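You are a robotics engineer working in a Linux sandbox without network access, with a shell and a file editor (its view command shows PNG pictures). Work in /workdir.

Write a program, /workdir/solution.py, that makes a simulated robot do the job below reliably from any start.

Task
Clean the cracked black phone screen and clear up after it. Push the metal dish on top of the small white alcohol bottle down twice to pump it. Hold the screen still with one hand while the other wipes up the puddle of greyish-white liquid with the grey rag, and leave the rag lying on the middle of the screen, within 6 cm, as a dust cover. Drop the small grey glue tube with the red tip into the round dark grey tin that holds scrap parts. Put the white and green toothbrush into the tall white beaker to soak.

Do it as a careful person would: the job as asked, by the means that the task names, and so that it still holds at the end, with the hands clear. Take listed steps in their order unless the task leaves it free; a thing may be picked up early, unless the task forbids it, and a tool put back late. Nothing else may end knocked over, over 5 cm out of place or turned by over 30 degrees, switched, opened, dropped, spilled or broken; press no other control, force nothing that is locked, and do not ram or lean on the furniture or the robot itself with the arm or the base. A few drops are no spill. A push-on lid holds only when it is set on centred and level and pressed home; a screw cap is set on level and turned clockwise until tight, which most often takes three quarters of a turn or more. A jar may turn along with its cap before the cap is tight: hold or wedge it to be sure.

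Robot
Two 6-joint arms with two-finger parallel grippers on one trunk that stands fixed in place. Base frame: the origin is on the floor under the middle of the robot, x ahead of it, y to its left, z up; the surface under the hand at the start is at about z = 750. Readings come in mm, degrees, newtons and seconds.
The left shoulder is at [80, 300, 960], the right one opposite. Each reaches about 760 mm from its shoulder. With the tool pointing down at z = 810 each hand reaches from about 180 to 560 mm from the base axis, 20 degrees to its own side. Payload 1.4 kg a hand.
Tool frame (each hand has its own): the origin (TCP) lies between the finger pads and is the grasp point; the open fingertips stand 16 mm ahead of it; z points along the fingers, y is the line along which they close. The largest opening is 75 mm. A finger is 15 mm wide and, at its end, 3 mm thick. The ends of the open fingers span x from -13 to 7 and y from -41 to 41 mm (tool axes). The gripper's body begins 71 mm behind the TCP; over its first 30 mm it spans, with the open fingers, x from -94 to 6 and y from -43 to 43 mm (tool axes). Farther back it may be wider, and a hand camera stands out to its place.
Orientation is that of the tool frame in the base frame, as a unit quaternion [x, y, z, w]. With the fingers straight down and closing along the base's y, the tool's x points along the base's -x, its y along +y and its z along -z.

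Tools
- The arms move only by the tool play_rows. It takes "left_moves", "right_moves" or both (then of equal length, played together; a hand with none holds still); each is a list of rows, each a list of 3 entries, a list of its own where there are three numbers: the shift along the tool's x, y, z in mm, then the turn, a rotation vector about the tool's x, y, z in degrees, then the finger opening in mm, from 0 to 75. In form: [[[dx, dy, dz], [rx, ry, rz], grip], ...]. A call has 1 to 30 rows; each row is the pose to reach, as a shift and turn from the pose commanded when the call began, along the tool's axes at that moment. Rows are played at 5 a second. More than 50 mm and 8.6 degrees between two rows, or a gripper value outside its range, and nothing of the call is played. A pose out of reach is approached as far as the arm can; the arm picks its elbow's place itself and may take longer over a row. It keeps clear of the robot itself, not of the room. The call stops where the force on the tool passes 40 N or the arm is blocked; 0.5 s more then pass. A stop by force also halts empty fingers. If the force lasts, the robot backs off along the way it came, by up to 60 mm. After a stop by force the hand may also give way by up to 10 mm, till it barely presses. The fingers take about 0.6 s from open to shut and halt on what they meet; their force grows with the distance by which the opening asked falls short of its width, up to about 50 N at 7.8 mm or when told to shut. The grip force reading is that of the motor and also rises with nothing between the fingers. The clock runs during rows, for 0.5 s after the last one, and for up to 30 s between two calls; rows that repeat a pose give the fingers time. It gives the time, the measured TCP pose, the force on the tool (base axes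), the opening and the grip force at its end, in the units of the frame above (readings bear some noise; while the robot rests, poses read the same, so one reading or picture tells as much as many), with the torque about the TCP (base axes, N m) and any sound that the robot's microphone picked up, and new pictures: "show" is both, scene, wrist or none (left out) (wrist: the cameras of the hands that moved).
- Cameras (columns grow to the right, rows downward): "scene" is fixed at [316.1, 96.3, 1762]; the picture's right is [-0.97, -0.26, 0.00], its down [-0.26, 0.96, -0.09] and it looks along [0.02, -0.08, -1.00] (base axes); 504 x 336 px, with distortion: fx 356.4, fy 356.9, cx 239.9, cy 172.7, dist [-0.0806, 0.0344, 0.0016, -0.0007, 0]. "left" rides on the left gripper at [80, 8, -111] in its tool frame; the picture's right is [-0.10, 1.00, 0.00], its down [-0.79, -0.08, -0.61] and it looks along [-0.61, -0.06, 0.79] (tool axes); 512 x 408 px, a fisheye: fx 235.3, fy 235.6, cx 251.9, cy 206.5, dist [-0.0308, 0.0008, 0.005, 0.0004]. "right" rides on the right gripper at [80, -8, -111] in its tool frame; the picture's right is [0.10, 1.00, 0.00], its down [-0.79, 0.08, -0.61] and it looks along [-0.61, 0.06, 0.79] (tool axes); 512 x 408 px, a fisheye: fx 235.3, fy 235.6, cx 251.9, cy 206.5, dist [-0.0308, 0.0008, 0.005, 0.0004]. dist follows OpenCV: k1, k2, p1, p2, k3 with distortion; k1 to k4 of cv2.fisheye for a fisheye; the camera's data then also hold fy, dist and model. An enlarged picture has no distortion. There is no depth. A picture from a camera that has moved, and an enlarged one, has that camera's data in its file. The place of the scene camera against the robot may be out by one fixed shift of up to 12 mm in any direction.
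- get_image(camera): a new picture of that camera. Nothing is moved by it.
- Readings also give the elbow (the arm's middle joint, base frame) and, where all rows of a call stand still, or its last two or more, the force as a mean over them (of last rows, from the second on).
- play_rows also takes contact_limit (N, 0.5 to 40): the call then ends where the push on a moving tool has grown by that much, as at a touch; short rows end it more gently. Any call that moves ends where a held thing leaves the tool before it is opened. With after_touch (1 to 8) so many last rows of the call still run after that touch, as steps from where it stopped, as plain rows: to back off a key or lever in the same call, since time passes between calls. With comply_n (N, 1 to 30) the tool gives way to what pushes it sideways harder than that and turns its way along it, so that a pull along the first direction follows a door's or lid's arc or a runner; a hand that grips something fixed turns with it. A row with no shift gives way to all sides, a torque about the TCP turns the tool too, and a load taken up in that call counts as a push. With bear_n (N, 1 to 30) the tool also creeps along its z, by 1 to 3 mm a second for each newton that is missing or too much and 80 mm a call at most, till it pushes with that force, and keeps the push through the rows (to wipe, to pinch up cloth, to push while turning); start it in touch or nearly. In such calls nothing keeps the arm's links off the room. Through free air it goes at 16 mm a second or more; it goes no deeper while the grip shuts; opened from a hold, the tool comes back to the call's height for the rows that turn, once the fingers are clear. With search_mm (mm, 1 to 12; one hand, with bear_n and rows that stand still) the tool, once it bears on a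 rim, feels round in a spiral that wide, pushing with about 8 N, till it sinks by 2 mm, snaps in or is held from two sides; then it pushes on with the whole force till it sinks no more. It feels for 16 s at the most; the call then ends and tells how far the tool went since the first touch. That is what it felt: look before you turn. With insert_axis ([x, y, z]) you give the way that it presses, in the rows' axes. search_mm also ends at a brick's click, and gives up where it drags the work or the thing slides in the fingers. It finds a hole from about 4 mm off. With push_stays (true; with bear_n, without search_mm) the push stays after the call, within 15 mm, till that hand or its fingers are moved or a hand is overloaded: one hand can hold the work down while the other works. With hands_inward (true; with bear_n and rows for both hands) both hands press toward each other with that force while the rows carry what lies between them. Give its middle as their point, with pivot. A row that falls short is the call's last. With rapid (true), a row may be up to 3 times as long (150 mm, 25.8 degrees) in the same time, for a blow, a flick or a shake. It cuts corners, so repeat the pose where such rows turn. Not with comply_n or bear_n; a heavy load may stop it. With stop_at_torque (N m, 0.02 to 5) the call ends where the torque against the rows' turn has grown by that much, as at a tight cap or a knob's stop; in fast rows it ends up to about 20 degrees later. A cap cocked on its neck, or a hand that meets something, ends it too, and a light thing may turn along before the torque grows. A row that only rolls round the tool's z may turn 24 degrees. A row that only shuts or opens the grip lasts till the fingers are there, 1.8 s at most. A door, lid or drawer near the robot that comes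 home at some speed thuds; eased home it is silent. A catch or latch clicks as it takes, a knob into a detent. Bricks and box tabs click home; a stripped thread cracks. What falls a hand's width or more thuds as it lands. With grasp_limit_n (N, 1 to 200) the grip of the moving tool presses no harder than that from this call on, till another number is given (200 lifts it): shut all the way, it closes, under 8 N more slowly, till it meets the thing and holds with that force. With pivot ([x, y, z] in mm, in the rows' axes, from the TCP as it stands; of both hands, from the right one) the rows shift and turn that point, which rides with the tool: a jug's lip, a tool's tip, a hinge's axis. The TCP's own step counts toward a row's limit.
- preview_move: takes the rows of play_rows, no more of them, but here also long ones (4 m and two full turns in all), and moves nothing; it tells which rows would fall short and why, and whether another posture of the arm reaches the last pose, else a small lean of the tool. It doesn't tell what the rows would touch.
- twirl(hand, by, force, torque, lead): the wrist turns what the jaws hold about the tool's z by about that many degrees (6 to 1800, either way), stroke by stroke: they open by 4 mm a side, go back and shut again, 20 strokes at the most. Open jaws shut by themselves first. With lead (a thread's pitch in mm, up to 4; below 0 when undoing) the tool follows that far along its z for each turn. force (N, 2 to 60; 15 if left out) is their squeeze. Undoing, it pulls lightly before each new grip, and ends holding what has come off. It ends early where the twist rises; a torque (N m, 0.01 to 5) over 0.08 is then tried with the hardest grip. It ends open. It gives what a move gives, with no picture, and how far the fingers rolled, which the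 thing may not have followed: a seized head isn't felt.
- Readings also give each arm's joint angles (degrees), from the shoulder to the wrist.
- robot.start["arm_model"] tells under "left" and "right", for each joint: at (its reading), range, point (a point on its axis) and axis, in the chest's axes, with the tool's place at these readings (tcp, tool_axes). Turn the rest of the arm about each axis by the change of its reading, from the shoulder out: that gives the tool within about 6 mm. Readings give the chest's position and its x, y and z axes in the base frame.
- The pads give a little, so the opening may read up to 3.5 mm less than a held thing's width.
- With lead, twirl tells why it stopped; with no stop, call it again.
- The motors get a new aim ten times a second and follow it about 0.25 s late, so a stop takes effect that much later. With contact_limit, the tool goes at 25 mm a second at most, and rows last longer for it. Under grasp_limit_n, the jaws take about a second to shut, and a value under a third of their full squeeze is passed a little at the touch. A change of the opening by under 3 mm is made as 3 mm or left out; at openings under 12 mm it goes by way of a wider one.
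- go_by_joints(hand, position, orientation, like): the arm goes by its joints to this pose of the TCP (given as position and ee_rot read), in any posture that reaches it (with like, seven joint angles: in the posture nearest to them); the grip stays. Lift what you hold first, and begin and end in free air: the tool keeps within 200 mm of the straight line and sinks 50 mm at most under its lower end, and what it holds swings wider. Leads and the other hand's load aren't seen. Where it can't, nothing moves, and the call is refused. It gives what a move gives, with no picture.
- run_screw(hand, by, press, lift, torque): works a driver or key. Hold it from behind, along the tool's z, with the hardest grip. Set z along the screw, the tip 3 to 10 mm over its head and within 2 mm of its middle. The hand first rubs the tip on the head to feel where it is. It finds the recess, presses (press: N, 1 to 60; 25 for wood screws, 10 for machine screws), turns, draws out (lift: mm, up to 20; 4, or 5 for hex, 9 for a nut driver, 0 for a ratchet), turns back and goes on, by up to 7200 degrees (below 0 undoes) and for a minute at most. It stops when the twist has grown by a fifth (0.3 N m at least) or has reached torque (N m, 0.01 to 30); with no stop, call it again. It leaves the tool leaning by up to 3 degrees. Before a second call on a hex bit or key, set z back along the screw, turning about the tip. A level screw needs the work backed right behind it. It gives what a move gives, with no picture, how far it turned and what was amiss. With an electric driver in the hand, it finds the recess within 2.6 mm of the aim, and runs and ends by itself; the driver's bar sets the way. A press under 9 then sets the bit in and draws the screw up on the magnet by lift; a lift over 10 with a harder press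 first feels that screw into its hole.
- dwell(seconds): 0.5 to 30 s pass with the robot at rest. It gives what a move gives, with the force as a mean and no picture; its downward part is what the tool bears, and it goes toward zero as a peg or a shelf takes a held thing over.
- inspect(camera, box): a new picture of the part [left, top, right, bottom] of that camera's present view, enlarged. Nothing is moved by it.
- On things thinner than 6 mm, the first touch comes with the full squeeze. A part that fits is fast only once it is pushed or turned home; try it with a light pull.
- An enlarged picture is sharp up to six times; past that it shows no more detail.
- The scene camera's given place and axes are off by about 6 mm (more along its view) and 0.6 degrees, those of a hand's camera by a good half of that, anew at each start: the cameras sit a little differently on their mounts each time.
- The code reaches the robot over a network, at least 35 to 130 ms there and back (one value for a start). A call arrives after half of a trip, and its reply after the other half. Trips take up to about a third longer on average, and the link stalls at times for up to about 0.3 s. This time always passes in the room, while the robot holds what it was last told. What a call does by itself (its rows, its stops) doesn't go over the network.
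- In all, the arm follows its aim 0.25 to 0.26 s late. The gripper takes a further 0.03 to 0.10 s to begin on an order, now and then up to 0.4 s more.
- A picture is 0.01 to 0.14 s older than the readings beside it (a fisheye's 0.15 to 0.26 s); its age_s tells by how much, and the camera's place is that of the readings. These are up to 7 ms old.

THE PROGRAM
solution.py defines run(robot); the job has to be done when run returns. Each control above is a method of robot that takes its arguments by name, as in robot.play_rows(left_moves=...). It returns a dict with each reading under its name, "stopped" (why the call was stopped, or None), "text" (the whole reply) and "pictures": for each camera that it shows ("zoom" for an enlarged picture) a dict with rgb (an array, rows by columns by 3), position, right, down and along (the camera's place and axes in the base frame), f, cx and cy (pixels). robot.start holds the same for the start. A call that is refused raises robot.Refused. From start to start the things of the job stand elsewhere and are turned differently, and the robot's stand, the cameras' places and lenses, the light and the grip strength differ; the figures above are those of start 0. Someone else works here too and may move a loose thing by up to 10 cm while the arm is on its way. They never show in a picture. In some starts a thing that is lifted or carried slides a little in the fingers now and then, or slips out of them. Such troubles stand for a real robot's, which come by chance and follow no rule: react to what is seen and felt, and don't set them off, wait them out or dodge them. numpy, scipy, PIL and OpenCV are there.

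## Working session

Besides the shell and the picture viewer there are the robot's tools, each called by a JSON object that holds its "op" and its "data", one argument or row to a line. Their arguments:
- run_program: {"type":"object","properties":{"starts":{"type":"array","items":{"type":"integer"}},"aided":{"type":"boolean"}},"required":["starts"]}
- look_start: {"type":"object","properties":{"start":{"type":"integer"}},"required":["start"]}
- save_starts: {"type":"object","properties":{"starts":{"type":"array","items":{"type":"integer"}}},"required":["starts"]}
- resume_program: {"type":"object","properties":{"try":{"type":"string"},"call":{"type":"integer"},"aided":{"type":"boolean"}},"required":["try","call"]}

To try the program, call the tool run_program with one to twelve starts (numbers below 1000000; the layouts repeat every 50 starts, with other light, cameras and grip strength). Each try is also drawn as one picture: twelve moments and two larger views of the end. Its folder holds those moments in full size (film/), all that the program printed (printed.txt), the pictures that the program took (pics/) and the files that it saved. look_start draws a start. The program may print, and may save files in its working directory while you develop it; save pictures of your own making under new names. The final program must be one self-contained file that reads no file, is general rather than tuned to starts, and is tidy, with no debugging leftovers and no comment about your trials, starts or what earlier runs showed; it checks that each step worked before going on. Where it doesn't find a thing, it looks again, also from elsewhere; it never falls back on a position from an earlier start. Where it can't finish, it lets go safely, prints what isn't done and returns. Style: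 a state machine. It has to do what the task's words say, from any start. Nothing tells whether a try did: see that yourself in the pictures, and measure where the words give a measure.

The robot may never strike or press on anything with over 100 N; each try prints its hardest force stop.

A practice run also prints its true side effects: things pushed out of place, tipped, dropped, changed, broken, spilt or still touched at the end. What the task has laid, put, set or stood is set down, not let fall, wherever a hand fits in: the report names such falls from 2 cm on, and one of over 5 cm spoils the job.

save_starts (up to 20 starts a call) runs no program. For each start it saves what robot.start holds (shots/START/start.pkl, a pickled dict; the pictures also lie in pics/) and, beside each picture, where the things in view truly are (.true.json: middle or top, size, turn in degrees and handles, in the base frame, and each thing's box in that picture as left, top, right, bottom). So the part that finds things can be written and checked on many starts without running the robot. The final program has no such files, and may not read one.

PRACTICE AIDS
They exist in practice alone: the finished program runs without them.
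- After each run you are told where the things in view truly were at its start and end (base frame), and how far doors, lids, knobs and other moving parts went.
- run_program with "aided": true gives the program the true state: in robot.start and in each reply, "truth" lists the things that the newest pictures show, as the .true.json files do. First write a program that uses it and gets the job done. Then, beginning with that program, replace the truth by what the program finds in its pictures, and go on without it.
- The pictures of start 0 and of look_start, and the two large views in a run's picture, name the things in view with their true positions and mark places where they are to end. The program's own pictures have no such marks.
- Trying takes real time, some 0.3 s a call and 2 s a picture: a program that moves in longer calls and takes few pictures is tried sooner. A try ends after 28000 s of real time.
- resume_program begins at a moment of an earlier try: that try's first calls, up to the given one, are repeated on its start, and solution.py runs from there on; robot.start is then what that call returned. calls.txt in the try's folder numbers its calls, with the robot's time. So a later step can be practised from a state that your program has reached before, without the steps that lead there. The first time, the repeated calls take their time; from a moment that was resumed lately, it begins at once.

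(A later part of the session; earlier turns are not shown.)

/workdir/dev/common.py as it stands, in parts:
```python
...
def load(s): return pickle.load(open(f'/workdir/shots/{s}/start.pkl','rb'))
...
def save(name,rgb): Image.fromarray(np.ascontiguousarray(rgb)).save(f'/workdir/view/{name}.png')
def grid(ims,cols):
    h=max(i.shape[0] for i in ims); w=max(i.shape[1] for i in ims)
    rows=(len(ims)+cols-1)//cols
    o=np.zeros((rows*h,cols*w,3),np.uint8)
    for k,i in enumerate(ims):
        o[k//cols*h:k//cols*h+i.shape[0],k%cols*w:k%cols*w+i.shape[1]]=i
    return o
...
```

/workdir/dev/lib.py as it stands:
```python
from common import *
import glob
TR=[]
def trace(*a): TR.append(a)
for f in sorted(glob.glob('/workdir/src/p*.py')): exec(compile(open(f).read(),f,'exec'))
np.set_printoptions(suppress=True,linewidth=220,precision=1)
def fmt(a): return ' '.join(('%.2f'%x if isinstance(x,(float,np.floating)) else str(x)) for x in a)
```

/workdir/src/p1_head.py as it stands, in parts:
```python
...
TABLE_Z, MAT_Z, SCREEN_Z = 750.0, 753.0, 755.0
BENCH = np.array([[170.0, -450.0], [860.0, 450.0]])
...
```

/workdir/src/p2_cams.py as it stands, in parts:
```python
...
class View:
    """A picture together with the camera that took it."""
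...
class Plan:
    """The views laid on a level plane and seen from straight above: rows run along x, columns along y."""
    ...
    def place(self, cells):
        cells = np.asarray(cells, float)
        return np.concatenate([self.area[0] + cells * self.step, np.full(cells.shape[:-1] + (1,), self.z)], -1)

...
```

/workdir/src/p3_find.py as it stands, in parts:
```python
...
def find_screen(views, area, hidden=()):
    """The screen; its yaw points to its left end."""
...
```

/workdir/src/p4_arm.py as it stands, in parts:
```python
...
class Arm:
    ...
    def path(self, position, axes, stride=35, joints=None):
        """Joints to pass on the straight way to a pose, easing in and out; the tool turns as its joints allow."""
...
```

{"op": "run_program", "data": {
  "starts": [30,31,32,33,34,35,36,37,38,39]
}}

```text
start 30: the program ran to its end; ended at 267 s after 136 calls; force stops 0; side effects: none; picture: runs/025_start30/film.png
truly, at the start (base frame, mm): alcohol dish middle [675.0, 75.0, 843.0], slid to -0.0 (shut 0.0, open 7.0); grey cleaning rag middle [333.0, -149.0, 767.0], its own corners [[302.0, -135.0, 762.0], [317.0, -123.0, 756.0], [308.0, -134.0, 756.0], [310.0, -149.0, 755.0]], 30% lying open; cracked phone screen middle [347.0, -37.0, 754.0], turned -93.0 degrees; small glue tube middle [337.0, 165.0, 754.0], turned 156.0 degrees; scrap tin middle [400.0, 235.0, 768.0], turned -90.0 degrees; cleaning brush middle [458.0, -174.0, 761.0], turned 45.0 degrees; waste water beaker middle [565.0, 70.0, 811.0], turned -90.0 degrees; flux syringe middle [430.0, -267.0, 759.0], turned 26.0 degrees; dead camera module middle [400.0, 252.0, 757.0], turned -90.0 degrees; cross precision screwdriver middle [437.0, -240.0,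 759.0], turned 26.0 degrees; dead camera module middle [408.0, 235.0, 757.0], turned -70.0 degrees; tweezer leaf middle [389.0, -229.0, 757.0], turned to -0.0 degrees (shut 0.0, open 3.0); flux brush middle [452.0, -244.0, 756.0], turned 26.0 degrees; black tweezers middle [387.0, -232.0, 754.0], turned -132.0 degrees; dead camera module middle [400.0, 218.0, 757.0], turned -50.0 degrees; heat switch middle [350.0, -425.0, 811.0], turned to -9.0 degrees (shut -9.0, open 9.0)
truly, at the end (base frame, mm): alcohol dish middle [675.0, 75.0, 843.0], slid to -0.0 (shut 0.0, open 7.0); grey cleaning rag middle [345.0, -63.0, 763.0], its own corners [[319.0, -106.0, 759.0], [320.0, -94.0, 765.0], [323.0, -25.0, 773.0], [323.0, -31.0, 763.0]], 50% lying open; cracked phone screen middle [350.0, -39.0, 754.0], turned -94.0 degrees; small glue tube middle [401.0, 245.0, 758.0], turned -174.0 degrees; scrap tin middle [400.0, 235.0, 768.0], turned -90.0 degrees; cleaning brush middle [571.0, 72.0, 819.0], turned -135.0 degrees; waste water beaker middle [565.0, 70.0, 811.0], turned -90.0 degrees; microscope head middle [467.0, 520.0, 961.0], slid to 30.0 (shut 0.0, open 30.0); heat switch middle [350.0, -425.0, 811.0], turned to -9.0 degrees (shut -9.0, open 9.0); focus knob middle [522.0, 488.0, 962.0], turned to 269.8 degrees (shut 0.0, open 270.0); vacuum switch middle [350.0, -455.0, 811.0], turned to -9.0 degrees (shut -9.0, open 9.0); dead camera module middle [400.0, 257.0, 757.0], turned -91.0 degrees; tweezer leaf middle [389.0, -229.0, 757.0], turned to -0.0 degrees (shut 0.0, open 3.0); flux syringe middle [430.0, -267.0, 759.0], turned 26.0 degrees; cross precision screwdriver middle [437.0, -240.0, 759.0], turned 26.0 degrees; dead camera module middle [408.0, 234.0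, 757.0], turned -71.0 degrees
truly, parts that move: alcohol dish slides from 0 (shut) to 7 (open) mm: -0 at the start, -0 to 7 on the way, -0 at the end; tweezer leaf turns from 0 (shut) to 3 (open) degrees: -0 at the start, -0 to -0 on the way, -0 at the end; heat switch turns from -9 (shut) to 9 (open) degrees: -9 at the start, -9 to -9 on the way, -9 at the end; vacuum switch turns from -9 (shut) to 9 (open) degrees: -9 at the start, -9 to -9 on the way, -9 at the end; microscope head slides from 0 (shut) to 30 (open) mm: 30 at the start, 30 to 30 on the way, 30 at the end; focus knob turns from 0 (shut) to 270 (open) degrees: 269.8 at the start, 269.8 to 269.8 on the way, 269.8 at the end; flip phone lid turns from 0 (shut) to 160 (open) degrees: -0 at the start, -0 to -0 on the way, -0 at the end
The job is done.

start 31: the program ran to its end; ended at 279 s after 152 calls; force stops 0; side effects: none; picture: runs/025_start31/film.png
truly, at the start (base frame, mm): alcohol dish middle [725.0, 75.0, 843.0], slid to -0.0 (shut 0.0, open 7.0); grey cleaning rag middle [383.0, -149.0, 767.0], its own corners [[352.0, -135.0, 762.0], [367.0, -123.0, 756.0], [358.0, -134.0, 756.0], [360.0, -149.0, 755.0]], 30% lying open; cracked phone screen middle [397.0, -37.0, 754.0], turned -93.0 degrees; small glue tube middle [409.0, 151.0, 754.0], turned -35.0 degrees; scrap tin middle [450.0, 235.0, 768.0], turned -90.0 degrees; cleaning brush middle [508.0, -174.0, 761.0], turned 45.0 degrees; waste water beaker middle [615.0, 70.0, 811.0], turned -90.0 degrees; dead camera module middle [450.0, 252.0, 757.0], turned -90.0 degrees; heat switch middle [400.0, -425.0, 811.0], turned to -9.0 degrees (shut -9.0, open 9.0); tweezer leaf middle [439.0, -229.0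, 757.0], turned to -0.0 degrees (shut 0.0, open 3.0); flux syringe middle [480.0, -267.0, 759.0], turned 26.0 degrees; cross precision screwdriver middle [487.0, -240.0, 759.0], turned 26.0 degrees; dead camera module middle [458.0, 235.0, 757.0], turned -70.0 degrees; dead camera module middle [450.0, 218.0, 757.0], turned -50.0 degrees; black tweezers middle [437.0, -232.0, 754.0], turned -132.0 degrees; flux brush middle [502.0, -244.0, 756.0], turned 26.0 degrees
truly, at the end (base frame, mm): alcohol dish middle [725.0, 75.0, 843.0], slid to -0.0 (shut 0.0, open 7.0); grey cleaning rag middle [395.0, -61.0, 763.0], its own corners [[369.0, -105.0, 759.0], [366.0, -89.0, 762.0], [376.0, -17.0, 764.0], [375.0, -28.0, 758.0]], 53% lying open; cracked phone screen middle [397.0, -39.0, 754.0], turned -93.0 degrees; small glue tube middle [446.0, 230.0, 761.0], turned -8.0 degrees; scrap tin middle [450.0, 235.0, 768.0], turned -90.0 degrees; cleaning brush middle [619.0, 74.0, 819.0], turned -145.0 degrees; waste water beaker middle [615.0, 70.0, 811.0], turned -90.0 degrees; microscope head middle [517.0, 520.0, 961.0], slid to 30.0 (shut 0.0, open 30.0); heat switch middle [400.0, -425.0, 811.0], turned to -9.0 degrees (shut -9.0, open 9.0); vacuum switch middle [400.0, -455.0, 811.0], turned to -9.0 degrees (shut -9.0, open 9.0); focus knob middle [572.0, 488.0, 962.0], turned to 269.8 degrees (shut 0.0, open 270.0); tweezer leaf middle [439.0, -229.0, 757.0], turned to -0.0 degrees (shut 0.0, open 3.0); dead camera module middle [450.0, 252.0, 757.0], turned -90.0 degrees; cross precision screwdriver middle [487.0, -240.0, 759.0], turned 26.0 degrees; flux syringe middle [480.0, -267.0, 759.0], turned 26.0 degrees; black tweezers middle [437.0, -232.0, 754.0],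 turned -132.0 degrees
truly, parts that move: alcohol dish slides from 0 (shut) to 7 (open) mm: -0 at the start, -0 to 7 on the way, -0 at the end; heat switch turns from -9 (shut) to 9 (open) degrees: -9 at the start, -9 to -9 on the way, -9 at the end; tweezer leaf turns from 0 (shut) to 3 (open) degrees: -0 at the start, -0 to -0 on the way, -0 at the end; vacuum switch turns from -9 (shut) to 9 (open) degrees: -9 at the start, -9 to -9 on the way, -9 at the end; microscope head slides from 0 (shut) to 30 (open) mm: 30 at the start, 30 to 30 on the way, 30 at the end; focus knob turns from 0 (shut) to 270 (open) degrees: 269.8 at the start, 269.8 to 269.8 on the way, 269.8 at the end; flip phone lid turns from 0 (shut) to 160 (open) degrees: -0 at the start, -0 to -0 on the way, -0 at the end
The job is done.

start 32: the program ran to its end; ended at 295 s after 149 calls; force stops 0; side effects: none; picture: runs/025_start32/film.png
truly, at the start (base frame, mm): alcohol dish middle [725.0, 75.0, 843.0], slid to -0.0 (shut 0.0, open 7.0); grey cleaning rag middle [383.0, -149.0, 767.0], its own corners [[352.0, -135.0, 762.0], [367.0, -123.0, 756.0], [358.0, -134.0, 756.0], [360.0, -149.0, 755.0]], 30% lying open; cracked phone screen middle [397.0, -37.0, 754.0], turned -93.0 degrees; small glue tube middle [401.0, 157.0, 754.0], turned -132.0 degrees; scrap tin middle [450.0, 235.0, 768.0], turned -90.0 degrees; cleaning brush middle [508.0, -174.0, 761.0], turned 45.0 degrees; waste water beaker middle [615.0, 70.0, 811.0], turned -90.0 degrees; heat switch middle [400.0, -425.0, 811.0], turned to -9.0 degrees (shut -9.0, open 9.0); dead camera module middle [450.0, 252.0, 757.0], turned -90.0 degrees; tweezer leaf middle [439.0, -229.0, 757.0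], turned to -0.0 degrees (shut 0.0, open 3.0); flux syringe middle [480.0, -267.0, 759.0], turned 26.0 degrees; cross precision screwdriver middle [487.0, -240.0, 759.0], turned 26.0 degrees; dead camera module middle [458.0, 235.0, 757.0], turned -70.0 degrees; black tweezers middle [437.0, -232.0, 754.0], turned -132.0 degrees; dead camera module middle [450.0, 218.0, 757.0], turned -50.0 degrees; flux brush middle [502.0, -244.0, 756.0], turned 26.0 degrees
truly, at the end (base frame, mm): alcohol dish middle [726.0, 75.0, 843.0], slid to -0.0 (shut 0.0, open 7.0); grey cleaning rag middle [389.0, -60.0, 763.0], its own corners [[359.0, -102.0, 759.0], [359.0, -88.0, 762.0], [372.0, -19.0, 773.0], [372.0, -27.0, 762.0]], 53% lying open; cracked phone screen middle [399.0, -39.0, 754.0], turned -93.0 degrees; small glue tube middle [445.0, 227.0, 763.0], turned -12.0 degrees; scrap tin middle [450.0, 235.0, 768.0], turned -90.0 degrees; cleaning brush middle [618.0, 74.0, 819.0], turned -145.0 degrees; waste water beaker middle [615.0, 70.0, 811.0], turned -90.0 degrees; heat switch middle [400.0, -425.0, 811.0], turned to -9.0 degrees (shut -9.0, open 9.0); microscope head middle [517.0, 520.0, 961.0], slid to 30.0 (shut 0.0, open 30.0); vacuum switch middle [400.0, -455.0, 811.0], turned to -9.0 degrees (shut -9.0, open 9.0); focus knob middle [572.0, 488.0, 962.0], turned to 269.8 degrees (shut 0.0, open 270.0); dead camera module middle [450.0, 252.0, 757.0], turned -90.0 degrees; tweezer leaf middle [439.0, -229.0, 757.0], turned to -0.0 degrees (shut 0.0, open 3.0); dead camera module middle [458.0, 236.0, 757.0], turned -70.0 degrees; dead camera module middle [450.0, 218.0, 757.0], turned -50.0 degrees; cross precision screwdriver middle [487.0, -240.0, 759.0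], turned 26.0 degrees
truly, parts that move: alcohol dish slides from 0 (shut) to 7 (open) mm: -0 at the start, -0 to 7 on the way, -0 at the end; heat switch turns from -9 (shut) to 9 (open) degrees: -9 at the start, -9 to -9 on the way, -9 at the end; tweezer leaf turns from 0 (shut) to 3 (open) degrees: -0 at the start, -0 to -0 on the way, -0 at the end; vacuum switch turns from -9 (shut) to 9 (open) degrees: -9 at the start, -9 to -9 on the way, -9 at the end; microscope head slides from 0 (shut) to 30 (open) mm: 30 at the start, 30 to 30 on the way, 30 at the end; focus knob turns from 0 (shut) to 270 (open) degrees: 269.8 at the start, 269.8 to 269.8 on the way, 269.8 at the end; flip phone lid turns from 0 (shut) to 160 (open) degrees: -0 at the start, -0 to -0 on the way, -0 at the end
The job is done.

start 33: the program ran to its end; ended at 292 s after 145 calls; force stops 0; side effects: none; picture: runs/025_start33/film.png
truly, at the start (base frame, mm): alcohol dish middle [725.0, 25.0, 843.0], slid to -0.0 (shut 0.0, open 7.0); grey cleaning rag middle [383.0, -199.0, 767.0], its own corners [[352.0, -185.0, 762.0], [367.0, -173.0, 756.0], [358.0, -184.0, 756.0], [360.0, -199.0, 755.0]], 30% lying open; cracked phone screen middle [397.0, -87.0, 754.0], turned -93.0 degrees; small glue tube middle [368.0, 140.0, 754.0], turned -147.0 degrees; scrap tin middle [450.0, 185.0, 768.0], turned -90.0 degrees; cleaning brush middle [508.0, -224.0, 761.0], turned 45.0 degrees; waste water beaker middle [615.0, 20.0, 811.0], turned -90.0 degrees; tweezer leaf middle [439.0, -279.0, 757.0], turned to -0.0 degrees (shut 0.0, open 3.0); black tweezers middle [437.0, -282.0, 754.0], turned -132.0 degrees; cross precision screwdriver middle [487.0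, -290.0, 759.0], turned 26.0 degrees; flux syringe middle [480.0, -317.0, 759.0], turned 26.0 degrees; flux brush middle [502.0, -294.0, 756.0], turned 26.0 degrees; steel probe middle [498.0, -274.0, 755.0], turned 18.0 degrees; dead camera module middle [450.0, 202.0, 757.0], turned -90.0 degrees; nylon pry stick middle [502.0, -260.0, 754.0], turned 26.0 degrees; dead camera module middle [458.0, 185.0, 757.0], turned -70.0 degrees
truly, at the end (base frame, mm): alcohol dish middle [728.0, 23.0, 843.0], slid to -0.0 (shut 0.0, open 7.0); grey cleaning rag middle [399.0, -114.0, 763.0], its own corners [[373.0, -157.0, 759.0], [375.0, -148.0, 764.0], [374.0, -76.0, 772.0], [375.0, -81.0, 761.0]], 53% lying open; cracked phone screen middle [398.0, -90.0, 754.0], turned -93.0 degrees; small glue tube middle [449.0, 195.0, 762.0], turned -3.0 degrees; scrap tin middle [451.0, 188.0, 768.0], turned -88.0 degrees; cleaning brush middle [619.0, 24.0, 819.0], turned -151.0 degrees; waste water beaker middle [615.0, 20.0, 811.0], turned -90.0 degrees; microscope head middle [517.0, 470.0, 961.0], slid to 30.0 (shut 0.0, open 30.0); focus knob middle [572.0, 438.0, 962.0], turned to 269.8 degrees (shut 0.0, open 270.0); heat switch middle [400.0, -475.0, 811.0], turned to -9.0 degrees (shut -9.0, open 9.0); vacuum switch middle [400.0, -505.0, 811.0], turned to -9.0 degrees (shut -9.0, open 9.0); tweezer leaf middle [438.0, -278.0, 757.0], turned to -0.0 degrees (shut 0.0, open 3.0); black tweezers middle [435.0, -281.0, 754.0], turned -130.0 degrees; cross precision screwdriver middle [487.0, -290.0, 759.0], turned 26.0 degrees; flux syringe middle [480.0, -317.0, 759.0], turned 26.0 degrees; dead camera module middle [450.0, 205.0, 757.0], turned -89.0 degrees
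truly, parts that move: alcohol dish slides from 0 (shut) to 7 (open) mm: -0 at the start, -0 to 7 on the way, -0 at the end; tweezer leaf turns from 0 (shut) to 3 (open) degrees: -0 at the start, -0 to -0 on the way, -0 at the end; heat switch turns from -9 (shut) to 9 (open) degrees: -9 at the start, -9 to -9 on the way, -9 at the end; vacuum switch turns from -9 (shut) to 9 (open) degrees: -9 at the start, -9 to -9 on the way, -9 at the end; microscope head slides from 0 (shut) to 30 (open) mm: 30 at the start, 30 to 30 on the way, 30 at the end; focus knob turns from 0 (shut) to 270 (open) degrees: 269.8 at the start, 269.8 to 269.8 on the way, 269.8 at the end; flip phone lid turns from 0 (shut) to 160 (open) degrees: -0 at the start, -0 to -0 on the way, -0 at the end
The job is done.

start 34: the program ran to its end; ended at 281 s after 158 calls; force stops 0; side effects: none; picture: runs/025_start34/film.png
truly, at the start (base frame, mm): alcohol dish middle [625.0, 125.0, 843.0], slid to -0.0 (shut 0.0, open 7.0); grey cleaning rag middle [283.0, -99.0, 767.0], its own corners [[252.0, -85.0, 762.0], [267.0, -73.0, 756.0], [258.0, -84.0, 756.0], [260.0, -99.0, 755.0]], 30% lying open; cracked phone screen middle [297.0, 13.0, 754.0], turned -93.0 degrees; small glue tube middle [299.0, 193.0, 754.0], turned -8.0 degrees; scrap tin middle [348.0, 265.0, 768.0], turned -15.0 degrees; cleaning brush middle [408.0, -124.0, 761.0], turned 45.0 degrees; waste water beaker middle [515.0, 120.0, 811.0], turned -90.0 degrees; dead camera module middle [364.0, 260.0, 757.0], turned 25.0 degrees; dead camera module middle [350.0, 273.0, 757.0], turned 5.0 degrees; heat switch middle [300.0, -375.0, 811.0], turned to -9.0 degrees (shut -9.0, open 9.0); dead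 camera module middle [332.0, 270.0, 757.0], turned -15.0 degrees; flux syringe middle [380.0, -217.0, 759.0], turned 26.0 degrees; star precision screwdriver middle [500.0, -295.0, 755.0], turned -6.0 degrees; flat precision screwdriver middle [505.0, -322.0, 755.0], turned 3.0 degrees; flip phone lid middle [496.0, 282.0, 764.0], turned to -0.0 degrees (shut 0.0, open 160.0); double wipe sachet middle [438.0, 231.0, 751.0], turned -74.0 degrees
truly, at the end (base frame, mm): alcohol dish middle [630.0, 123.0, 843.0], slid to -0.0 (shut 0.0, open 7.0); grey cleaning rag middle [294.0, 6.0, 771.0], its own corners [[265.0, 17.0, 781.0], [286.0, 34.0, 776.0], [273.0, 31.0, 768.0], [271.0, 21.0, 759.0]], 29% lying open; cracked phone screen middle [300.0, 10.0, 754.0], turned -94.0 degrees; small glue tube middle [343.0, 266.0, 764.0], turned -7.0 degrees; scrap tin middle [348.0, 265.0, 768.0], turned -15.0 degrees; cleaning brush middle [518.0, 124.0, 819.0], turned -140.0 degrees; waste water beaker middle [515.0, 120.0, 811.0], turned -90.0 degrees; heat switch middle [300.0, -375.0, 811.0], turned to -9.0 degrees (shut -9.0, open 9.0); vacuum switch middle [300.0, -405.0, 811.0], turned to -9.0 degrees (shut -9.0, open 9.0); microscope head middle [417.0, 570.0, 961.0], slid to 30.0 (shut 0.0, open 30.0); temperature dial middle [299.0, -525.0, 818.0], turned to -0.0 degrees (shut 0.0, open 270.0); heated screen separator middle [362.0, -455.0, 790.0], turned -90.0 degrees; dead camera module middle [332.0, 270.0, 757.0], turned -15.0 degrees; dead camera module middle [350.0, 273.0, 757.0], turned 5.0 degrees; dead camera module middle [364.0, 260.0, 757.0], turned 25.0 degrees; flux syringe middle [380.0, -217.0, 759.0], turned 26.0 degrees
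truly, parts that move: alcohol dish slides from 0 (shut) to 7 (open) mm: -0 at the start, -0 to 7 on the way, -0 at the end; heat switch turns from -9 (shut) to 9 (open) degrees: -9 at the start, -9 to -9 on the way, -9 at the end; flip phone lid turns from 0 (shut) to 160 (open) degrees: -0 at the start, -0 to -0 on the way, -0 at the end; vacuum switch turns from -9 (shut) to 9 (open) degrees: -9 at the start, -9 to -9 on the way, -9 at the end; microscope head slides from 0 (shut) to 30 (open) mm: 30 at the start, 30 to 30 on the way, 30 at the end; focus knob turns from 0 (shut) to 270 (open) degrees: 269.8 at the start, 269.8 to 269.8 on the way, 269.8 at the end; temperature dial turns from 0 (shut) to 270 (open) degrees: -0 at the start, -0 to -0 on the way, -0 at the end; tweezer leaf turns from 0 (shut) to 3 (open) degrees: -0 at the start, -0 to -0 on the way, -0 at the end
The job is done.

start 35: the program ran to its end; ended at 280 s after 149 calls; force stops 0; side effects: none; picture: runs/025_start35/film.png
truly, at the start (base frame, mm): alcohol dish middle [625.0, 25.0, 843.0], slid to -0.0 (shut 0.0, open 7.0); grey cleaning rag middle [283.0, -199.0, 767.0], its own corners [[252.0, -185.0, 762.0], [267.0, -173.0, 756.0], [258.0, -184.0, 756.0], [260.0, -199.0, 755.0]], 30% lying open; cracked phone screen middle [297.0, -87.0, 754.0], turned -93.0 degrees; small glue tube middle [271.0, 149.0, 754.0], turned 92.0 degrees; scrap tin middle [350.0, 185.0, 768.0], turned -90.0 degrees; cleaning brush middle [408.0, -224.0, 761.0], turned 45.0 degrees; waste water beaker middle [515.0, 20.0, 811.0], turned -90.0 degrees; flux syringe middle [380.0, -317.0, 759.0], turned 26.0 degrees; flux brush middle [402.0, -294.0, 756.0], turned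 26.0 degrees; cross precision screwdriver middle [387.0, -290.0, 759.0], turned 26.0 degrees; steel probe middle [398.0, -274.0, 755.0], turned 18.0 degrees; nylon pry stick middle [402.0, -260.0, 754.0], turned 26.0 degrees; tweezer leaf middle [339.0, -279.0, 757.0], turned to -0.0 degrees (shut 0.0, open 3.0); black tweezers middle [337.0, -282.0, 754.0], turned -132.0 degrees; dead camera module middle [350.0, 202.0, 757.0], turned -90.0 degrees; phone circuit board middle [475.0, -224.0, 754.0], turned -92.0 degrees
truly, at the end (base frame, mm): alcohol dish middle [640.0, 18.0, 843.0], slid to -0.0 (shut 0.0, open 7.0); grey cleaning rag middle [296.0, -83.0, 770.0], its own corners [[269.0, -64.0, 762.0], [290.0, -54.0, 757.0], [273.0, -70.0, 757.0], [273.0, -89.0, 757.0]], 30% lying open; cracked phone screen middle [301.0, -90.0, 754.0], turned -94.0 degrees; small glue tube middle [342.0, 179.0, 758.0], turned 142.0 degrees; scrap tin middle [350.0, 185.0, 768.0], turned -90.0 degrees; cleaning brush middle [519.0, 23.0, 819.0], turned -142.0 degrees; waste water beaker middle [515.0, 20.0, 811.0], turned -90.0 degrees; microscope head middle [417.0, 470.0, 961.0], slid to 30.0 (shut 0.0, open 30.0); focus knob middle [472.0, 438.0, 962.0], turned to 269.8 degrees (shut 0.0, open 270.0); heat switch middle [300.0, -475.0, 811.0], turned to -9.0 degrees (shut -9.0, open 9.0); vacuum switch middle [300.0, -505.0, 811.0], turned to -9.0 degrees (shut -9.0, open 9.0); tweezer leaf middle [338.0, -278.0, 757.0], turned to -0.0 degrees (shut 0.0, open 3.0); cross precision screwdriver middle [387.0, -290.0, 759.0], turned 26.0 degrees; flux syringe middle [380.0, -317.0, 759.0], turned 26.0 degrees; black tweezers middle [336.0, -281.0, 754.0], turned -130.0 degrees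; flux brush middle [402.0, -294.0, 756.0], turned 26.0 degrees
truly, parts that move: alcohol dish slides from 0 (shut) to 7 (open) mm: -0 at the start, -0 to 7 on the way, -0 at the end; tweezer leaf turns from 0 (shut) to 3 (open) degrees: -0 at the start, -0 to -0 on the way, -0 at the end; microscope head slides from 0 (shut) to 30 (open) mm: 30 at the start, 30 to 30 on the way, 30 at the end; focus knob turns from 0 (shut) to 270 (open) degrees: 269.8 at the start, 269.8 to 269.8 on the way, 269.8 at the end; heat switch turns from -9 (shut) to 9 (open) degrees: -9 at the start, -9 to -9 on the way, -9 at the end; vacuum switch turns from -9 (shut) to 9 (open) degrees: -9 at the start, -9 to -9 on the way, -9 at the end; flip phone lid turns from 0 (shut) to 160 (open) degrees: -0 at the start, -0 to -0 on the way, -0 at the end
The job is done.

start 36: the program ran to its end; ended at 275 s after 150 calls; force stops 0; side effects: none; picture: runs/025_start36/film.png
truly, at the start (base frame, mm): alcohol dish middle [625.0, 75.0, 843.0], slid to -0.0 (shut 0.0, open 7.0); grey cleaning rag middle [283.0, -149.0, 767.0], its own corners [[252.0, -135.0, 762.0], [267.0, -123.0, 756.0], [258.0, -134.0, 756.0], [260.0, -149.0, 755.0]], 30% lying open; cracked phone screen middle [297.0, -37.0, 754.0], turned -93.0 degrees; small glue tube middle [277.0, 203.0, 754.0], turned -68.0 degrees; scrap tin middle [350.0, 235.0, 768.0], turned -90.0 degrees; cleaning brush middle [408.0, -174.0, 761.0], turned 45.0 degrees; waste water beaker middle [515.0, 70.0, 811.0], turned -90.0 degrees; flux syringe middle [380.0, -267.0, 759.0], turned 26.0 degrees; cross precision screwdriver middle [387.0, -240.0, 759.0], turned 26.0 degrees; flux brush middle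 [402.0, -244.0, 756.0], turned 26.0 degrees; dead camera module middle [350.0, 252.0, 757.0], turned -90.0 degrees; steel probe middle [398.0, -224.0, 755.0], turned 18.0 degrees; dead camera module middle [358.0, 235.0, 757.0], turned -70.0 degrees; tweezer leaf middle [339.0, -229.0, 757.0], turned to -0.0 degrees (shut 0.0, open 3.0); nylon pry stick middle [402.0, -210.0, 754.0], turned 26.0 degrees; black tweezers middle [337.0, -232.0, 754.0], turned -132.0 degrees
truly, at the end (base frame, mm): alcohol dish middle [630.0, 72.0, 843.0], slid to -0.0 (shut 0.0, open 7.0); grey cleaning rag middle [299.0, -39.0, 771.0], its own corners [[270.0, -26.0, 772.0], [290.0, -13.0, 762.0], [274.0, -21.0, 761.0], [274.0, -32.0, 758.0]], 27% lying open; cracked phone screen middle [300.0, -39.0, 754.0], turned -94.0 degrees; small glue tube middle [345.0, 231.0, 761.0], turned -16.0 degrees; scrap tin middle [350.0, 235.0, 768.0], turned -90.0 degrees; cleaning brush middle [520.0, 71.0, 819.0], turned -149.0 degrees; waste water beaker middle [515.0, 70.0, 811.0], turned -90.0 degrees; microscope head middle [417.0, 520.0, 961.0], slid to 30.0 (shut 0.0, open 30.0); focus knob middle [472.0, 488.0, 962.0], turned to 269.8 degrees (shut 0.0, open 270.0); heat switch middle [300.0, -425.0, 811.0], turned to -9.0 degrees (shut -9.0, open 9.0); vacuum switch middle [300.0, -455.0, 811.0], turned to -9.0 degrees (shut -9.0, open 9.0); dead camera module middle [350.0, 252.0, 757.0], turned -90.0 degrees; flux syringe middle [380.0, -267.0, 759.0], turned 26.0 degrees; dead camera module middle [358.0, 236.0, 757.0], turned -70.0 degrees; cross precision screwdriver middle [387.0, -240.0, 759.0], turned 26.0 degrees; tweezer leaf middle [339.0, -229.0, 757.0], turned to -0.0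 degrees (shut 0.0, open 3.0)
truly, parts that move: alcohol dish slides from 0 (shut) to 7 (open) mm: -0 at the start, -0 to 7 on the way, -0 at the end; tweezer leaf turns from 0 (shut) to 3 (open) degrees: -0 at the start, -0 to -0 on the way, -0 at the end; microscope head slides from 0 (shut) to 30 (open) mm: 30 at the start, 30 to 30 on the way, 30 at the end; focus knob turns from 0 (shut) to 270 (open) degrees: 269.8 at the start, 269.8 to 269.8 on the way, 269.8 at the end; heat switch turns from -9 (shut) to 9 (open) degrees: -9 at the start, -9 to -9 on the way, -9 at the end; vacuum switch turns from -9 (shut) to 9 (open) degrees: -9 at the start, -9 to -9 on the way, -9 at the end; flip phone lid turns from 0 (shut) to 160 (open) degrees: -0 at the start, -0 to -0 on the way, -0 at the end
The job is done.

start 37: the program ran to its end; ended at 285 s after 155 calls; force stops 0; side effects: none; picture: runs/025_start37/film.png
truly, at the start (base frame, mm): alcohol dish middle [675.0, 25.0, 843.0], slid to -0.0 (shut 0.0, open 7.0); grey cleaning rag middle [333.0, -199.0, 767.0], its own corners [[302.0, -185.0, 762.0], [317.0, -173.0, 756.0], [308.0, -184.0, 756.0], [310.0, -199.0, 755.0]], 30% lying open; cracked phone screen middle [347.0, -87.0, 754.0], turned -93.0 degrees; small glue tube middle [326.0, 115.0, 754.0], turned 15.0 degrees; scrap tin middle [400.0, 185.0, 768.0], turned -90.0 degrees; cleaning brush middle [458.0, -224.0, 761.0], turned 45.0 degrees; waste water beaker middle [565.0, 20.0, 811.0], turned -90.0 degrees; cross precision screwdriver middle [437.0, -290.0, 759.0], turned 26.0 degrees; tweezer leaf middle [389.0, -279.0, 757.0], turned to -0.0 degrees (shut 0.0, open 3.0); flux syringe middle [430.0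, -317.0, 759.0], turned 26.0 degrees; black tweezers middle [387.0, -282.0, 754.0], turned -132.0 degrees; flux brush middle [452.0, -294.0, 756.0], turned 26.0 degrees; steel probe middle [448.0, -274.0, 755.0], turned 18.0 degrees; nylon pry stick middle [452.0, -260.0, 754.0], turned 26.0 degrees; dead camera module middle [400.0, 202.0, 757.0], turned -90.0 degrees; dead camera module middle [408.0, 185.0, 757.0], turned -70.0 degrees
truly, at the end (base frame, mm): alcohol dish middle [678.0, 23.0, 843.0], slid to -0.0 (shut 0.0, open 7.0); grey cleaning rag middle [345.0, -112.0, 763.0], its own corners [[322.0, -157.0, 759.0], [319.0, -144.0, 764.0], [322.0, -72.0, 768.0], [323.0, -80.0, 760.0]], 53% lying open; cracked phone screen middle [350.0, -91.0, 754.0], turned -94.0 degrees; small glue tube middle [395.0, 187.0, 763.0], turned -13.0 degrees; scrap tin middle [400.0, 185.0, 768.0], turned -90.0 degrees; cleaning brush middle [569.0, 24.0, 819.0], turned -143.0 degrees; waste water beaker middle [565.0, 20.0, 811.0], turned -90.0 degrees; microscope head middle [467.0, 470.0, 961.0], slid to 30.0 (shut 0.0, open 30.0); focus knob middle [522.0, 438.0, 962.0], turned to 269.8 degrees (shut 0.0, open 270.0); heat switch middle [350.0, -475.0, 811.0], turned to -9.0 degrees (shut -9.0, open 9.0); vacuum switch middle [350.0, -505.0, 811.0], turned to -9.0 degrees (shut -9.0, open 9.0); tweezer leaf middle [388.0, -279.0, 757.0], turned to -0.0 degrees (shut 0.0, open 3.0); cross precision screwdriver middle [437.0, -290.0, 759.0], turned 26.0 degrees; black tweezers middle [386.0, -282.0, 754.0], turned -131.0 degrees; flux syringe middle [430.0, -317.0, 759.0], turned 26.0 degrees; flux brush middle [452.0, -294.0, 756.0], turned 26.0 degrees
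truly, parts that move: alcohol dish slides from 0 (shut) to 7 (open) mm: -0 at the start, -0 to 7 on the way, -0 at the end; tweezer leaf turns from 0 (shut) to 3 (open) degrees: -0 at the start, -0 to -0 on the way, -0 at the end; heat switch turns from -9 (shut) to 9 (open) degrees: -9 at the start, -9 to -9 on the way, -9 at the end; microscope head slides from 0 (shut) to 30 (open) mm: 30 at the start, 30 to 30 on the way, 30 at the end; focus knob turns from 0 (shut) to 270 (open) degrees: 269.8 at the start, 269.8 to 269.8 on the way, 269.8 at the end; vacuum switch turns from -9 (shut) to 9 (open) degrees: -9 at the start, -9 to -9 on the way, -9 at the end; flip phone lid turns from 0 (shut) to 160 (open) degrees: -0 at the start, -0 to -0 on the way, -0 at the end
The job is done.

start 38: the program ran to its end; ended at 279 s after 142 calls; force stops 0; side effects: none; picture: runs/025_start38/film.png
truly, at the start (base frame, mm): alcohol dish middle [675.0, 75.0, 843.0], slid to -0.0 (shut 0.0, open 7.0); grey cleaning rag middle [333.0, -149.0, 767.0], its own corners [[302.0, -135.0, 762.0], [317.0, -123.0, 756.0], [308.0, -134.0, 756.0], [310.0, -149.0, 755.0]], 30% lying open; cracked phone screen middle [347.0, -37.0, 754.0], turned -93.0 degrees; small glue tube middle [328.0, 149.0, 754.0], turned 172.0 degrees; scrap tin middle [393.0, 214.0, 768.0], turned 6.0 degrees; cleaning brush middle [458.0, -174.0, 761.0], turned 45.0 degrees; waste water beaker middle [565.0, 70.0, 811.0], turned -90.0 degrees; flux syringe middle [430.0, -267.0, 759.0], turned 26.0 degrees; cross precision screwdriver middle [437.0, -240.0, 759.0], turned 26.0 degrees; tweezer leaf middle [389.0, -229.0, 757.0], turned to -0.0 degrees (shut 0.0, open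 3.0); flux brush middle [452.0, -244.0, 756.0], turned 26.0 degrees; dead camera module middle [392.0, 222.0, 757.0], turned 26.0 degrees; black tweezers middle [387.0, -232.0, 754.0], turned -132.0 degrees; dead camera module middle [410.0, 216.0, 757.0], turned 46.0 degrees; heat switch middle [350.0, -425.0, 811.0], turned to -9.0 degrees (shut -9.0, open 9.0); steel probe middle [448.0, -224.0, 755.0], turned 18.0 degrees
truly, at the end (base frame, mm): alcohol dish middle [675.0, 75.0, 843.0], slid to -0.0 (shut 0.0, open 7.0); grey cleaning rag middle [343.0, -38.0, 771.0], its own corners [[312.0, -25.0, 774.0], [330.0, -12.0, 763.0], [321.0, -18.0, 762.0], [321.0, -30.0, 760.0]], 28% lying open; cracked phone screen middle [349.0, -39.0, 754.0], turned -93.0 degrees; small glue tube middle [397.0, 213.0, 762.0], turned 157.0 degrees; scrap tin middle [393.0, 214.0, 768.0], turned 6.0 degrees; cleaning brush middle [569.0, 73.0, 819.0], turned -150.0 degrees; waste water beaker middle [565.0, 70.0, 811.0], turned -90.0 degrees; microscope head middle [467.0, 520.0, 961.0], slid to 30.0 (shut 0.0, open 30.0); heat switch middle [350.0, -425.0, 811.0], turned to -9.0 degrees (shut -9.0, open 9.0); focus knob middle [522.0, 488.0, 962.0], turned to 269.8 degrees (shut 0.0, open 270.0); vacuum switch middle [350.0, -455.0, 811.0], turned to -9.0 degrees (shut -9.0, open 9.0); tweezer leaf middle [389.0, -229.0, 757.0], turned to -0.0 degrees (shut 0.0, open 3.0); flux syringe middle [430.0, -267.0, 759.0], turned 26.0 degrees; cross precision screwdriver middle [437.0, -240.0, 759.0], turned 26.0 degrees; dead camera module middle [376.0, 212.0, 757.0], turned 6.0 degrees; dead camera module middle [392.0, 223.0, 757.0], turned 25.0 degrees
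truly, parts that move: alcohol dish slides from 0 (shut) to 7 (open) mm: -0 at the start, -0 to 7 on the way, -0 at the end; tweezer leaf turns from 0 (shut) to 3 (open) degrees: -0 at the start, -0 to -0 on the way, -0 at the end; heat switch turns from -9 (shut) to 9 (open) degrees: -9 at the start, -9 to -9 on the way, -9 at the end; vacuum switch turns from -9 (shut) to 9 (open) degrees: -9 at the start, -9 to -9 on the way, -9 at the end; microscope head slides from 0 (shut) to 30 (open) mm: 30 at the start, 30 to 30 on the way, 30 at the end; focus knob turns from 0 (shut) to 270 (open) degrees: 269.8 at the start, 269.8 to 269.8 on the way, 269.8 at the end; flip phone lid turns from 0 (shut) to 160 (open) degrees: -0 at the start, -0 to -0 on the way, -0 at the end
The job is done.

start 39: the program ran to its end; ended at 279 s after 148 calls; force stops 0; side effects: none; picture: runs/025_start39/film.png
truly, at the start (base frame, mm): alcohol dish middle [675.0, 75.0, 843.0], slid to -0.0 (shut 0.0, open 7.0); grey cleaning rag middle [333.0, -149.0, 767.0], its own corners [[302.0, -135.0, 762.0], [317.0, -123.0, 756.0], [308.0, -134.0, 756.0], [310.0, -149.0, 755.0]], 30% lying open; cracked phone screen middle [347.0, -37.0, 754.0], turned -93.0 degrees; small glue tube middle [331.0, 201.0, 754.0], turned 96.0 degrees; scrap tin middle [400.0, 235.0, 768.0], turned -90.0 degrees; cleaning brush middle [458.0, -174.0, 761.0], turned 45.0 degrees; waste water beaker middle [565.0, 70.0, 811.0], turned -90.0 degrees; flux syringe middle [430.0, -267.0, 759.0], turned 26.0 degrees; dead camera module middle [400.0, 252.0, 757.0], turned -90.0 degrees; cross precision screwdriver middle [437.0, -240.0, 759.0], turned 26.0 degrees; dead camera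 module middle [408.0, 235.0, 757.0], turned -70.0 degrees; tweezer leaf middle [389.0, -229.0, 757.0], turned to -0.0 degrees (shut 0.0, open 3.0); flux brush middle [452.0, -244.0, 756.0], turned 26.0 degrees; heat switch middle [350.0, -425.0, 811.0], turned to -9.0 degrees (shut -9.0, open 9.0); dead camera module middle [400.0, 218.0, 757.0], turned -50.0 degrees; black tweezers middle [387.0, -232.0, 754.0], turned -132.0 degrees
truly, at the end (base frame, mm): alcohol dish middle [677.0, 74.0, 843.0], slid to -0.0 (shut 0.0, open 7.0); grey cleaning rag middle [344.0, -44.0, 771.0], its own corners [[313.0, -33.0, 778.0], [331.0, -19.0, 770.0], [322.0, -23.0, 768.0], [323.0, -31.0, 762.0]], 28% lying open; cracked phone screen middle [350.0, -41.0, 754.0], turned -94.0 degrees; small glue tube middle [398.0, 231.0, 761.0], turned 167.0 degrees; scrap tin middle [400.0, 235.0, 768.0], turned -90.0 degrees; cleaning brush middle [568.0, 74.0, 819.0], turned -145.0 degrees; waste water beaker middle [565.0, 70.0, 811.0], turned -90.0 degrees; heat switch middle [350.0, -425.0, 811.0], turned to -9.0 degrees (shut -9.0, open 9.0); microscope head middle [467.0, 520.0, 961.0], slid to 30.0 (shut 0.0, open 30.0); vacuum switch middle [350.0, -455.0, 811.0], turned to -9.0 degrees (shut -9.0, open 9.0); focus knob middle [522.0, 488.0, 962.0], turned to 269.8 degrees (shut 0.0, open 270.0); dead camera module middle [400.0, 252.0, 757.0], turned -90.0 degrees; tweezer leaf middle [389.0, -229.0, 757.0], turned to -0.0 degrees (shut 0.0, open 3.0); dead camera module middle [408.0, 235.0, 757.0], turned -69.0 degrees; dead camera module middle [400.0, 217.0, 757.0], turned -50.0 degrees; flux syringe middle [430.0, -267.0, 759.0], turned 26.0 degrees
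truly, parts that move: alcohol dish slides from 0 (shut) to 7 (open) mm: -0 at the start, -0 to 7 on the way, -0 at the end; tweezer leaf turns from 0 (shut) to 3 (open) degrees: -0 at the start, -0 to -0 on the way, -0 at the end; heat switch turns from -9 (shut) to 9 (open) degrees: -9 at the start, -9 to -9 on the way, -9 at the end; vacuum switch turns from -9 (shut) to 9 (open) degrees: -9 at the start, -9 to -9 on the way, -9 at the end; microscope head slides from 0 (shut) to 30 (open) mm: 30 at the start, 30 to 30 on the way, 30 at the end; focus knob turns from 0 (shut) to 270 (open) degrees: 269.8 at the start, 269.8 to 269.8 on the way, 269.8 at the end; flip phone lid turns from 0 (shut) to 160 (open) degrees: -0 at the start, -0 to -0 on the way, -0 at the end
The job is done.
```

```bash
cd /workdir/runs/025_start30; ls . film; ls pics | grep png | tr '\n' ' '; grep -n -v play_rows calls.txt | awk '{printf "%s:%s ", $1,$4}' | cut -c1-900; echo; sed -n 12,24p calls.txt; cat pics/$(ls pics | grep json | grep -v true | sed -n 12p) | head -c 500
```

```text
.:
calls.txt
film
film.png
pics
printed.txt
solution.py

film:
00_0s.png
01_23s.png
02_39s.png
03_58s.png
04_77s.png
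05_99s.png
06_124s.png
07_154s.png
08_180s.png
09_222s.png
10_266s.png
11_267s.png
000_left.png 000_right.png 000_scene.png 004_scene.png 005_zoom.png 006_zoom.png 007_zoom.png 008_zoom.png 011_left.png 013_left.png 027_right.png 029_right.png 040_left.png 042_left.png 046_left.png 077_left.png 078_right.png 084_right.png 090_left.png 093_left.png 100_left.png 102_left.png 108_left.png 110_scene.png 111_zoom.png 112_zoom.png 113_zoom.png 114_zoom.png 116_right.png 118_right.png 127_right.png 135_right.png 137_right.png 145_right.png 147_right.png 156_scene.png 157_zoom.png 158_zoom.png 159_zoom.png 160_zoom.png 161_scene.png 162_zoom.png 163_zoom.png 164_zoom.png 165_zoom.png 3:3:get_image 4:4:inspect 5:5:inspect 6:6:inspect 7:7:inspect 9:9:get_image 11:11:get_image 21:21:get_image 23:23:get_image 31:31:get_image 33:33:get_image 36:36:get_image 59:59:get_image 60:60:get_image 65:65:get_image 70:70:get_image 72:72:get_image 78:78:get_image 80:80:get_image 85:85:get_image 87:87:get_image 88:88:inspect 89:89:inspect 90:90:inspect 91:91:inspect 93:93:get_image 95:95:get_image 102:102:get_image 109:109:get_image 111:111:get_image 118:118:get_image 120:120:get_image 127:127:get_image 128:128:inspect 129:129:inspect 130:130:inspect 131:131:inspect 132:132:get_image 133:133:inspect 134:134:inspect 135:135:inspect 136:136:inspect 

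12 28.4 s play_rows
13 30.4 s play_rows
14 31.9 s play_rows
15 33.7 s play_rows
16 35.3 s play_rows
17 37.3 s play_rows
18 38.8 s play_rows
19 40.6 s play_rows
20 45.8 s play_rows
21 45.9 s get_image
22 48.2 s play_rows
23 48.3 s get_image
24 51.3 s play_rows
{"position": [256.2, -156.3, 924.4], "right": [-0.1503, 0.9884, -0.0191], "down": [0.7849, 0.131, 0.6056], "along": [0.6011, 0.076, -0.7956], "f": 235.3, "cx": 251.9, "cy": 206.5, "fy": 235.6, "dist": [-0.0308, 0.0008, 0.005, 0.0004], "model": "fisheye", "age_s": 0.237}
```

View /workdir/runs/025_start35/film.png

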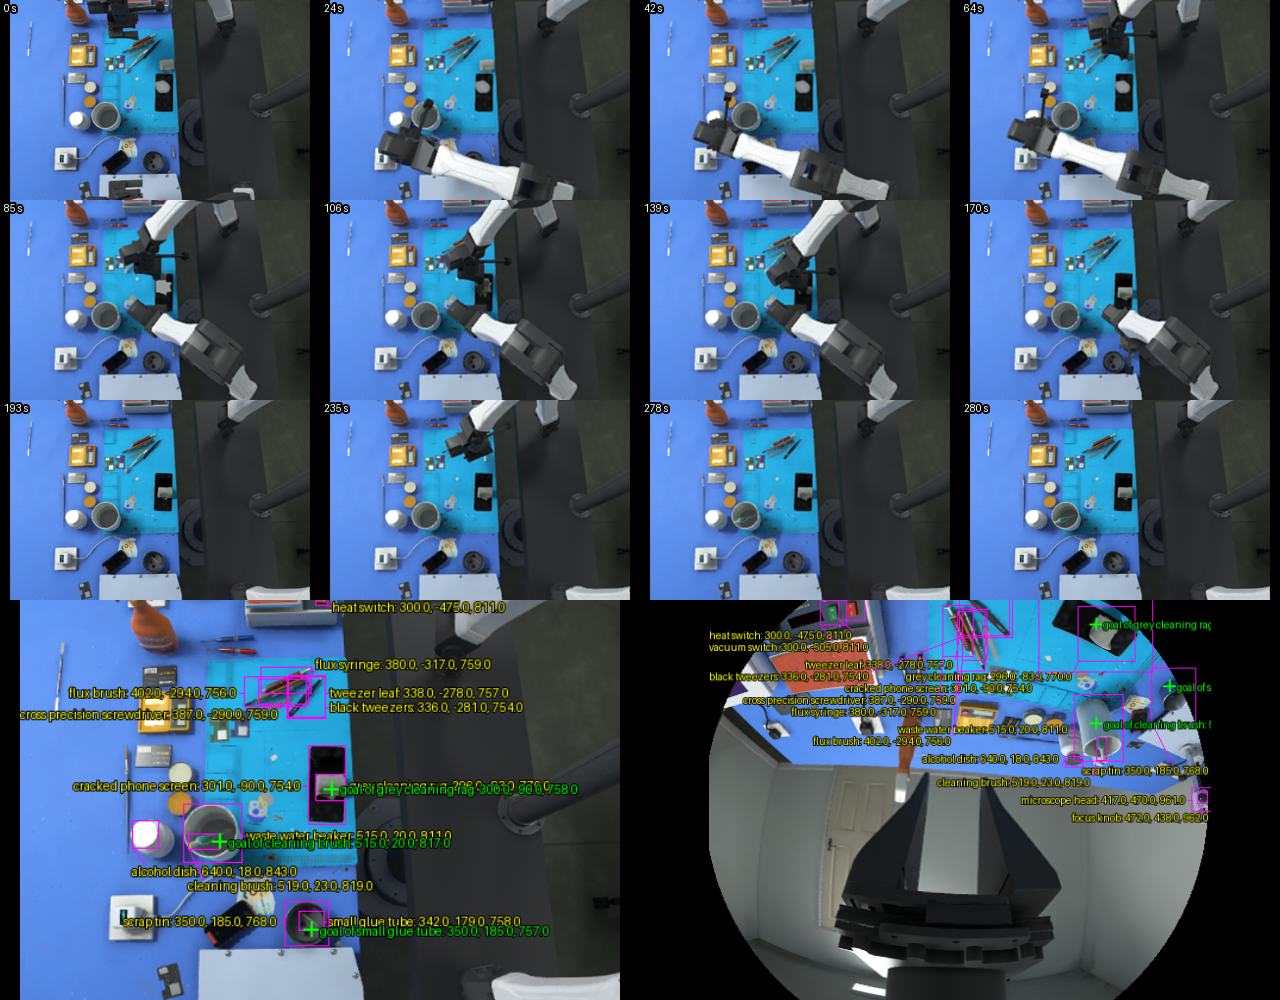

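```bash
cd /workdir/dev; cat > sheet.py <<'E'
from lib import *
import lib,sys
lib.trace=lambda *a:None
def pic(f):
    d=json.load(open(f[:-4]+'.json')); d['rgb']=np.array(Image.open(f).convert('RGB')); return View(d)
rows=[]
for d in sorted(glob.glob('/workdir/runs/'+sys.argv[1])):
    fs=sorted(glob.glob(d+'/pics/*.png')); num=lambda f:int(os.path.basename(f)[:3])
    sc=[i for i,f in enumerate(fs) if f.endswith('scene.png')]
    def batch(i):
        v=[pic(fs[i])]
        for f in fs[i+1:]:
            if not f.endswith('zoom.png'): break
            v.append(pic(f))
        return v
    first,last=batch(sc[1]),batch(sc[-1]); s=find_screen(first,BENCH)
    pairs=[(a,b) for a,b in zip(fs,fs[1:]) if a.endswith('left.png') and b.endswith('right.png') and num(b)==num(a)+1]
    ims=[Plan(v,np.array([s.place[:2]-[58,100],s.place[:2]+[58,100]]),SCREEN_Z,1.0).rgb for v in (first,[pic(pairs[-1][0])],[pic(pairs[-1][1])],last)]
    ims=[np.ascontiguousarray(i[:116,:200][::-1,::-1]) for i in ims]
    cv2.putText(ims[0],d.split('start')[-1]+' r%d'%len(pairs),(2,12),0,.45,(255,255,0),1); rows+=ims
save('g1',grid(rows,8))
E
python3 sheet.py '025_*'
```

```text
(no output)
```

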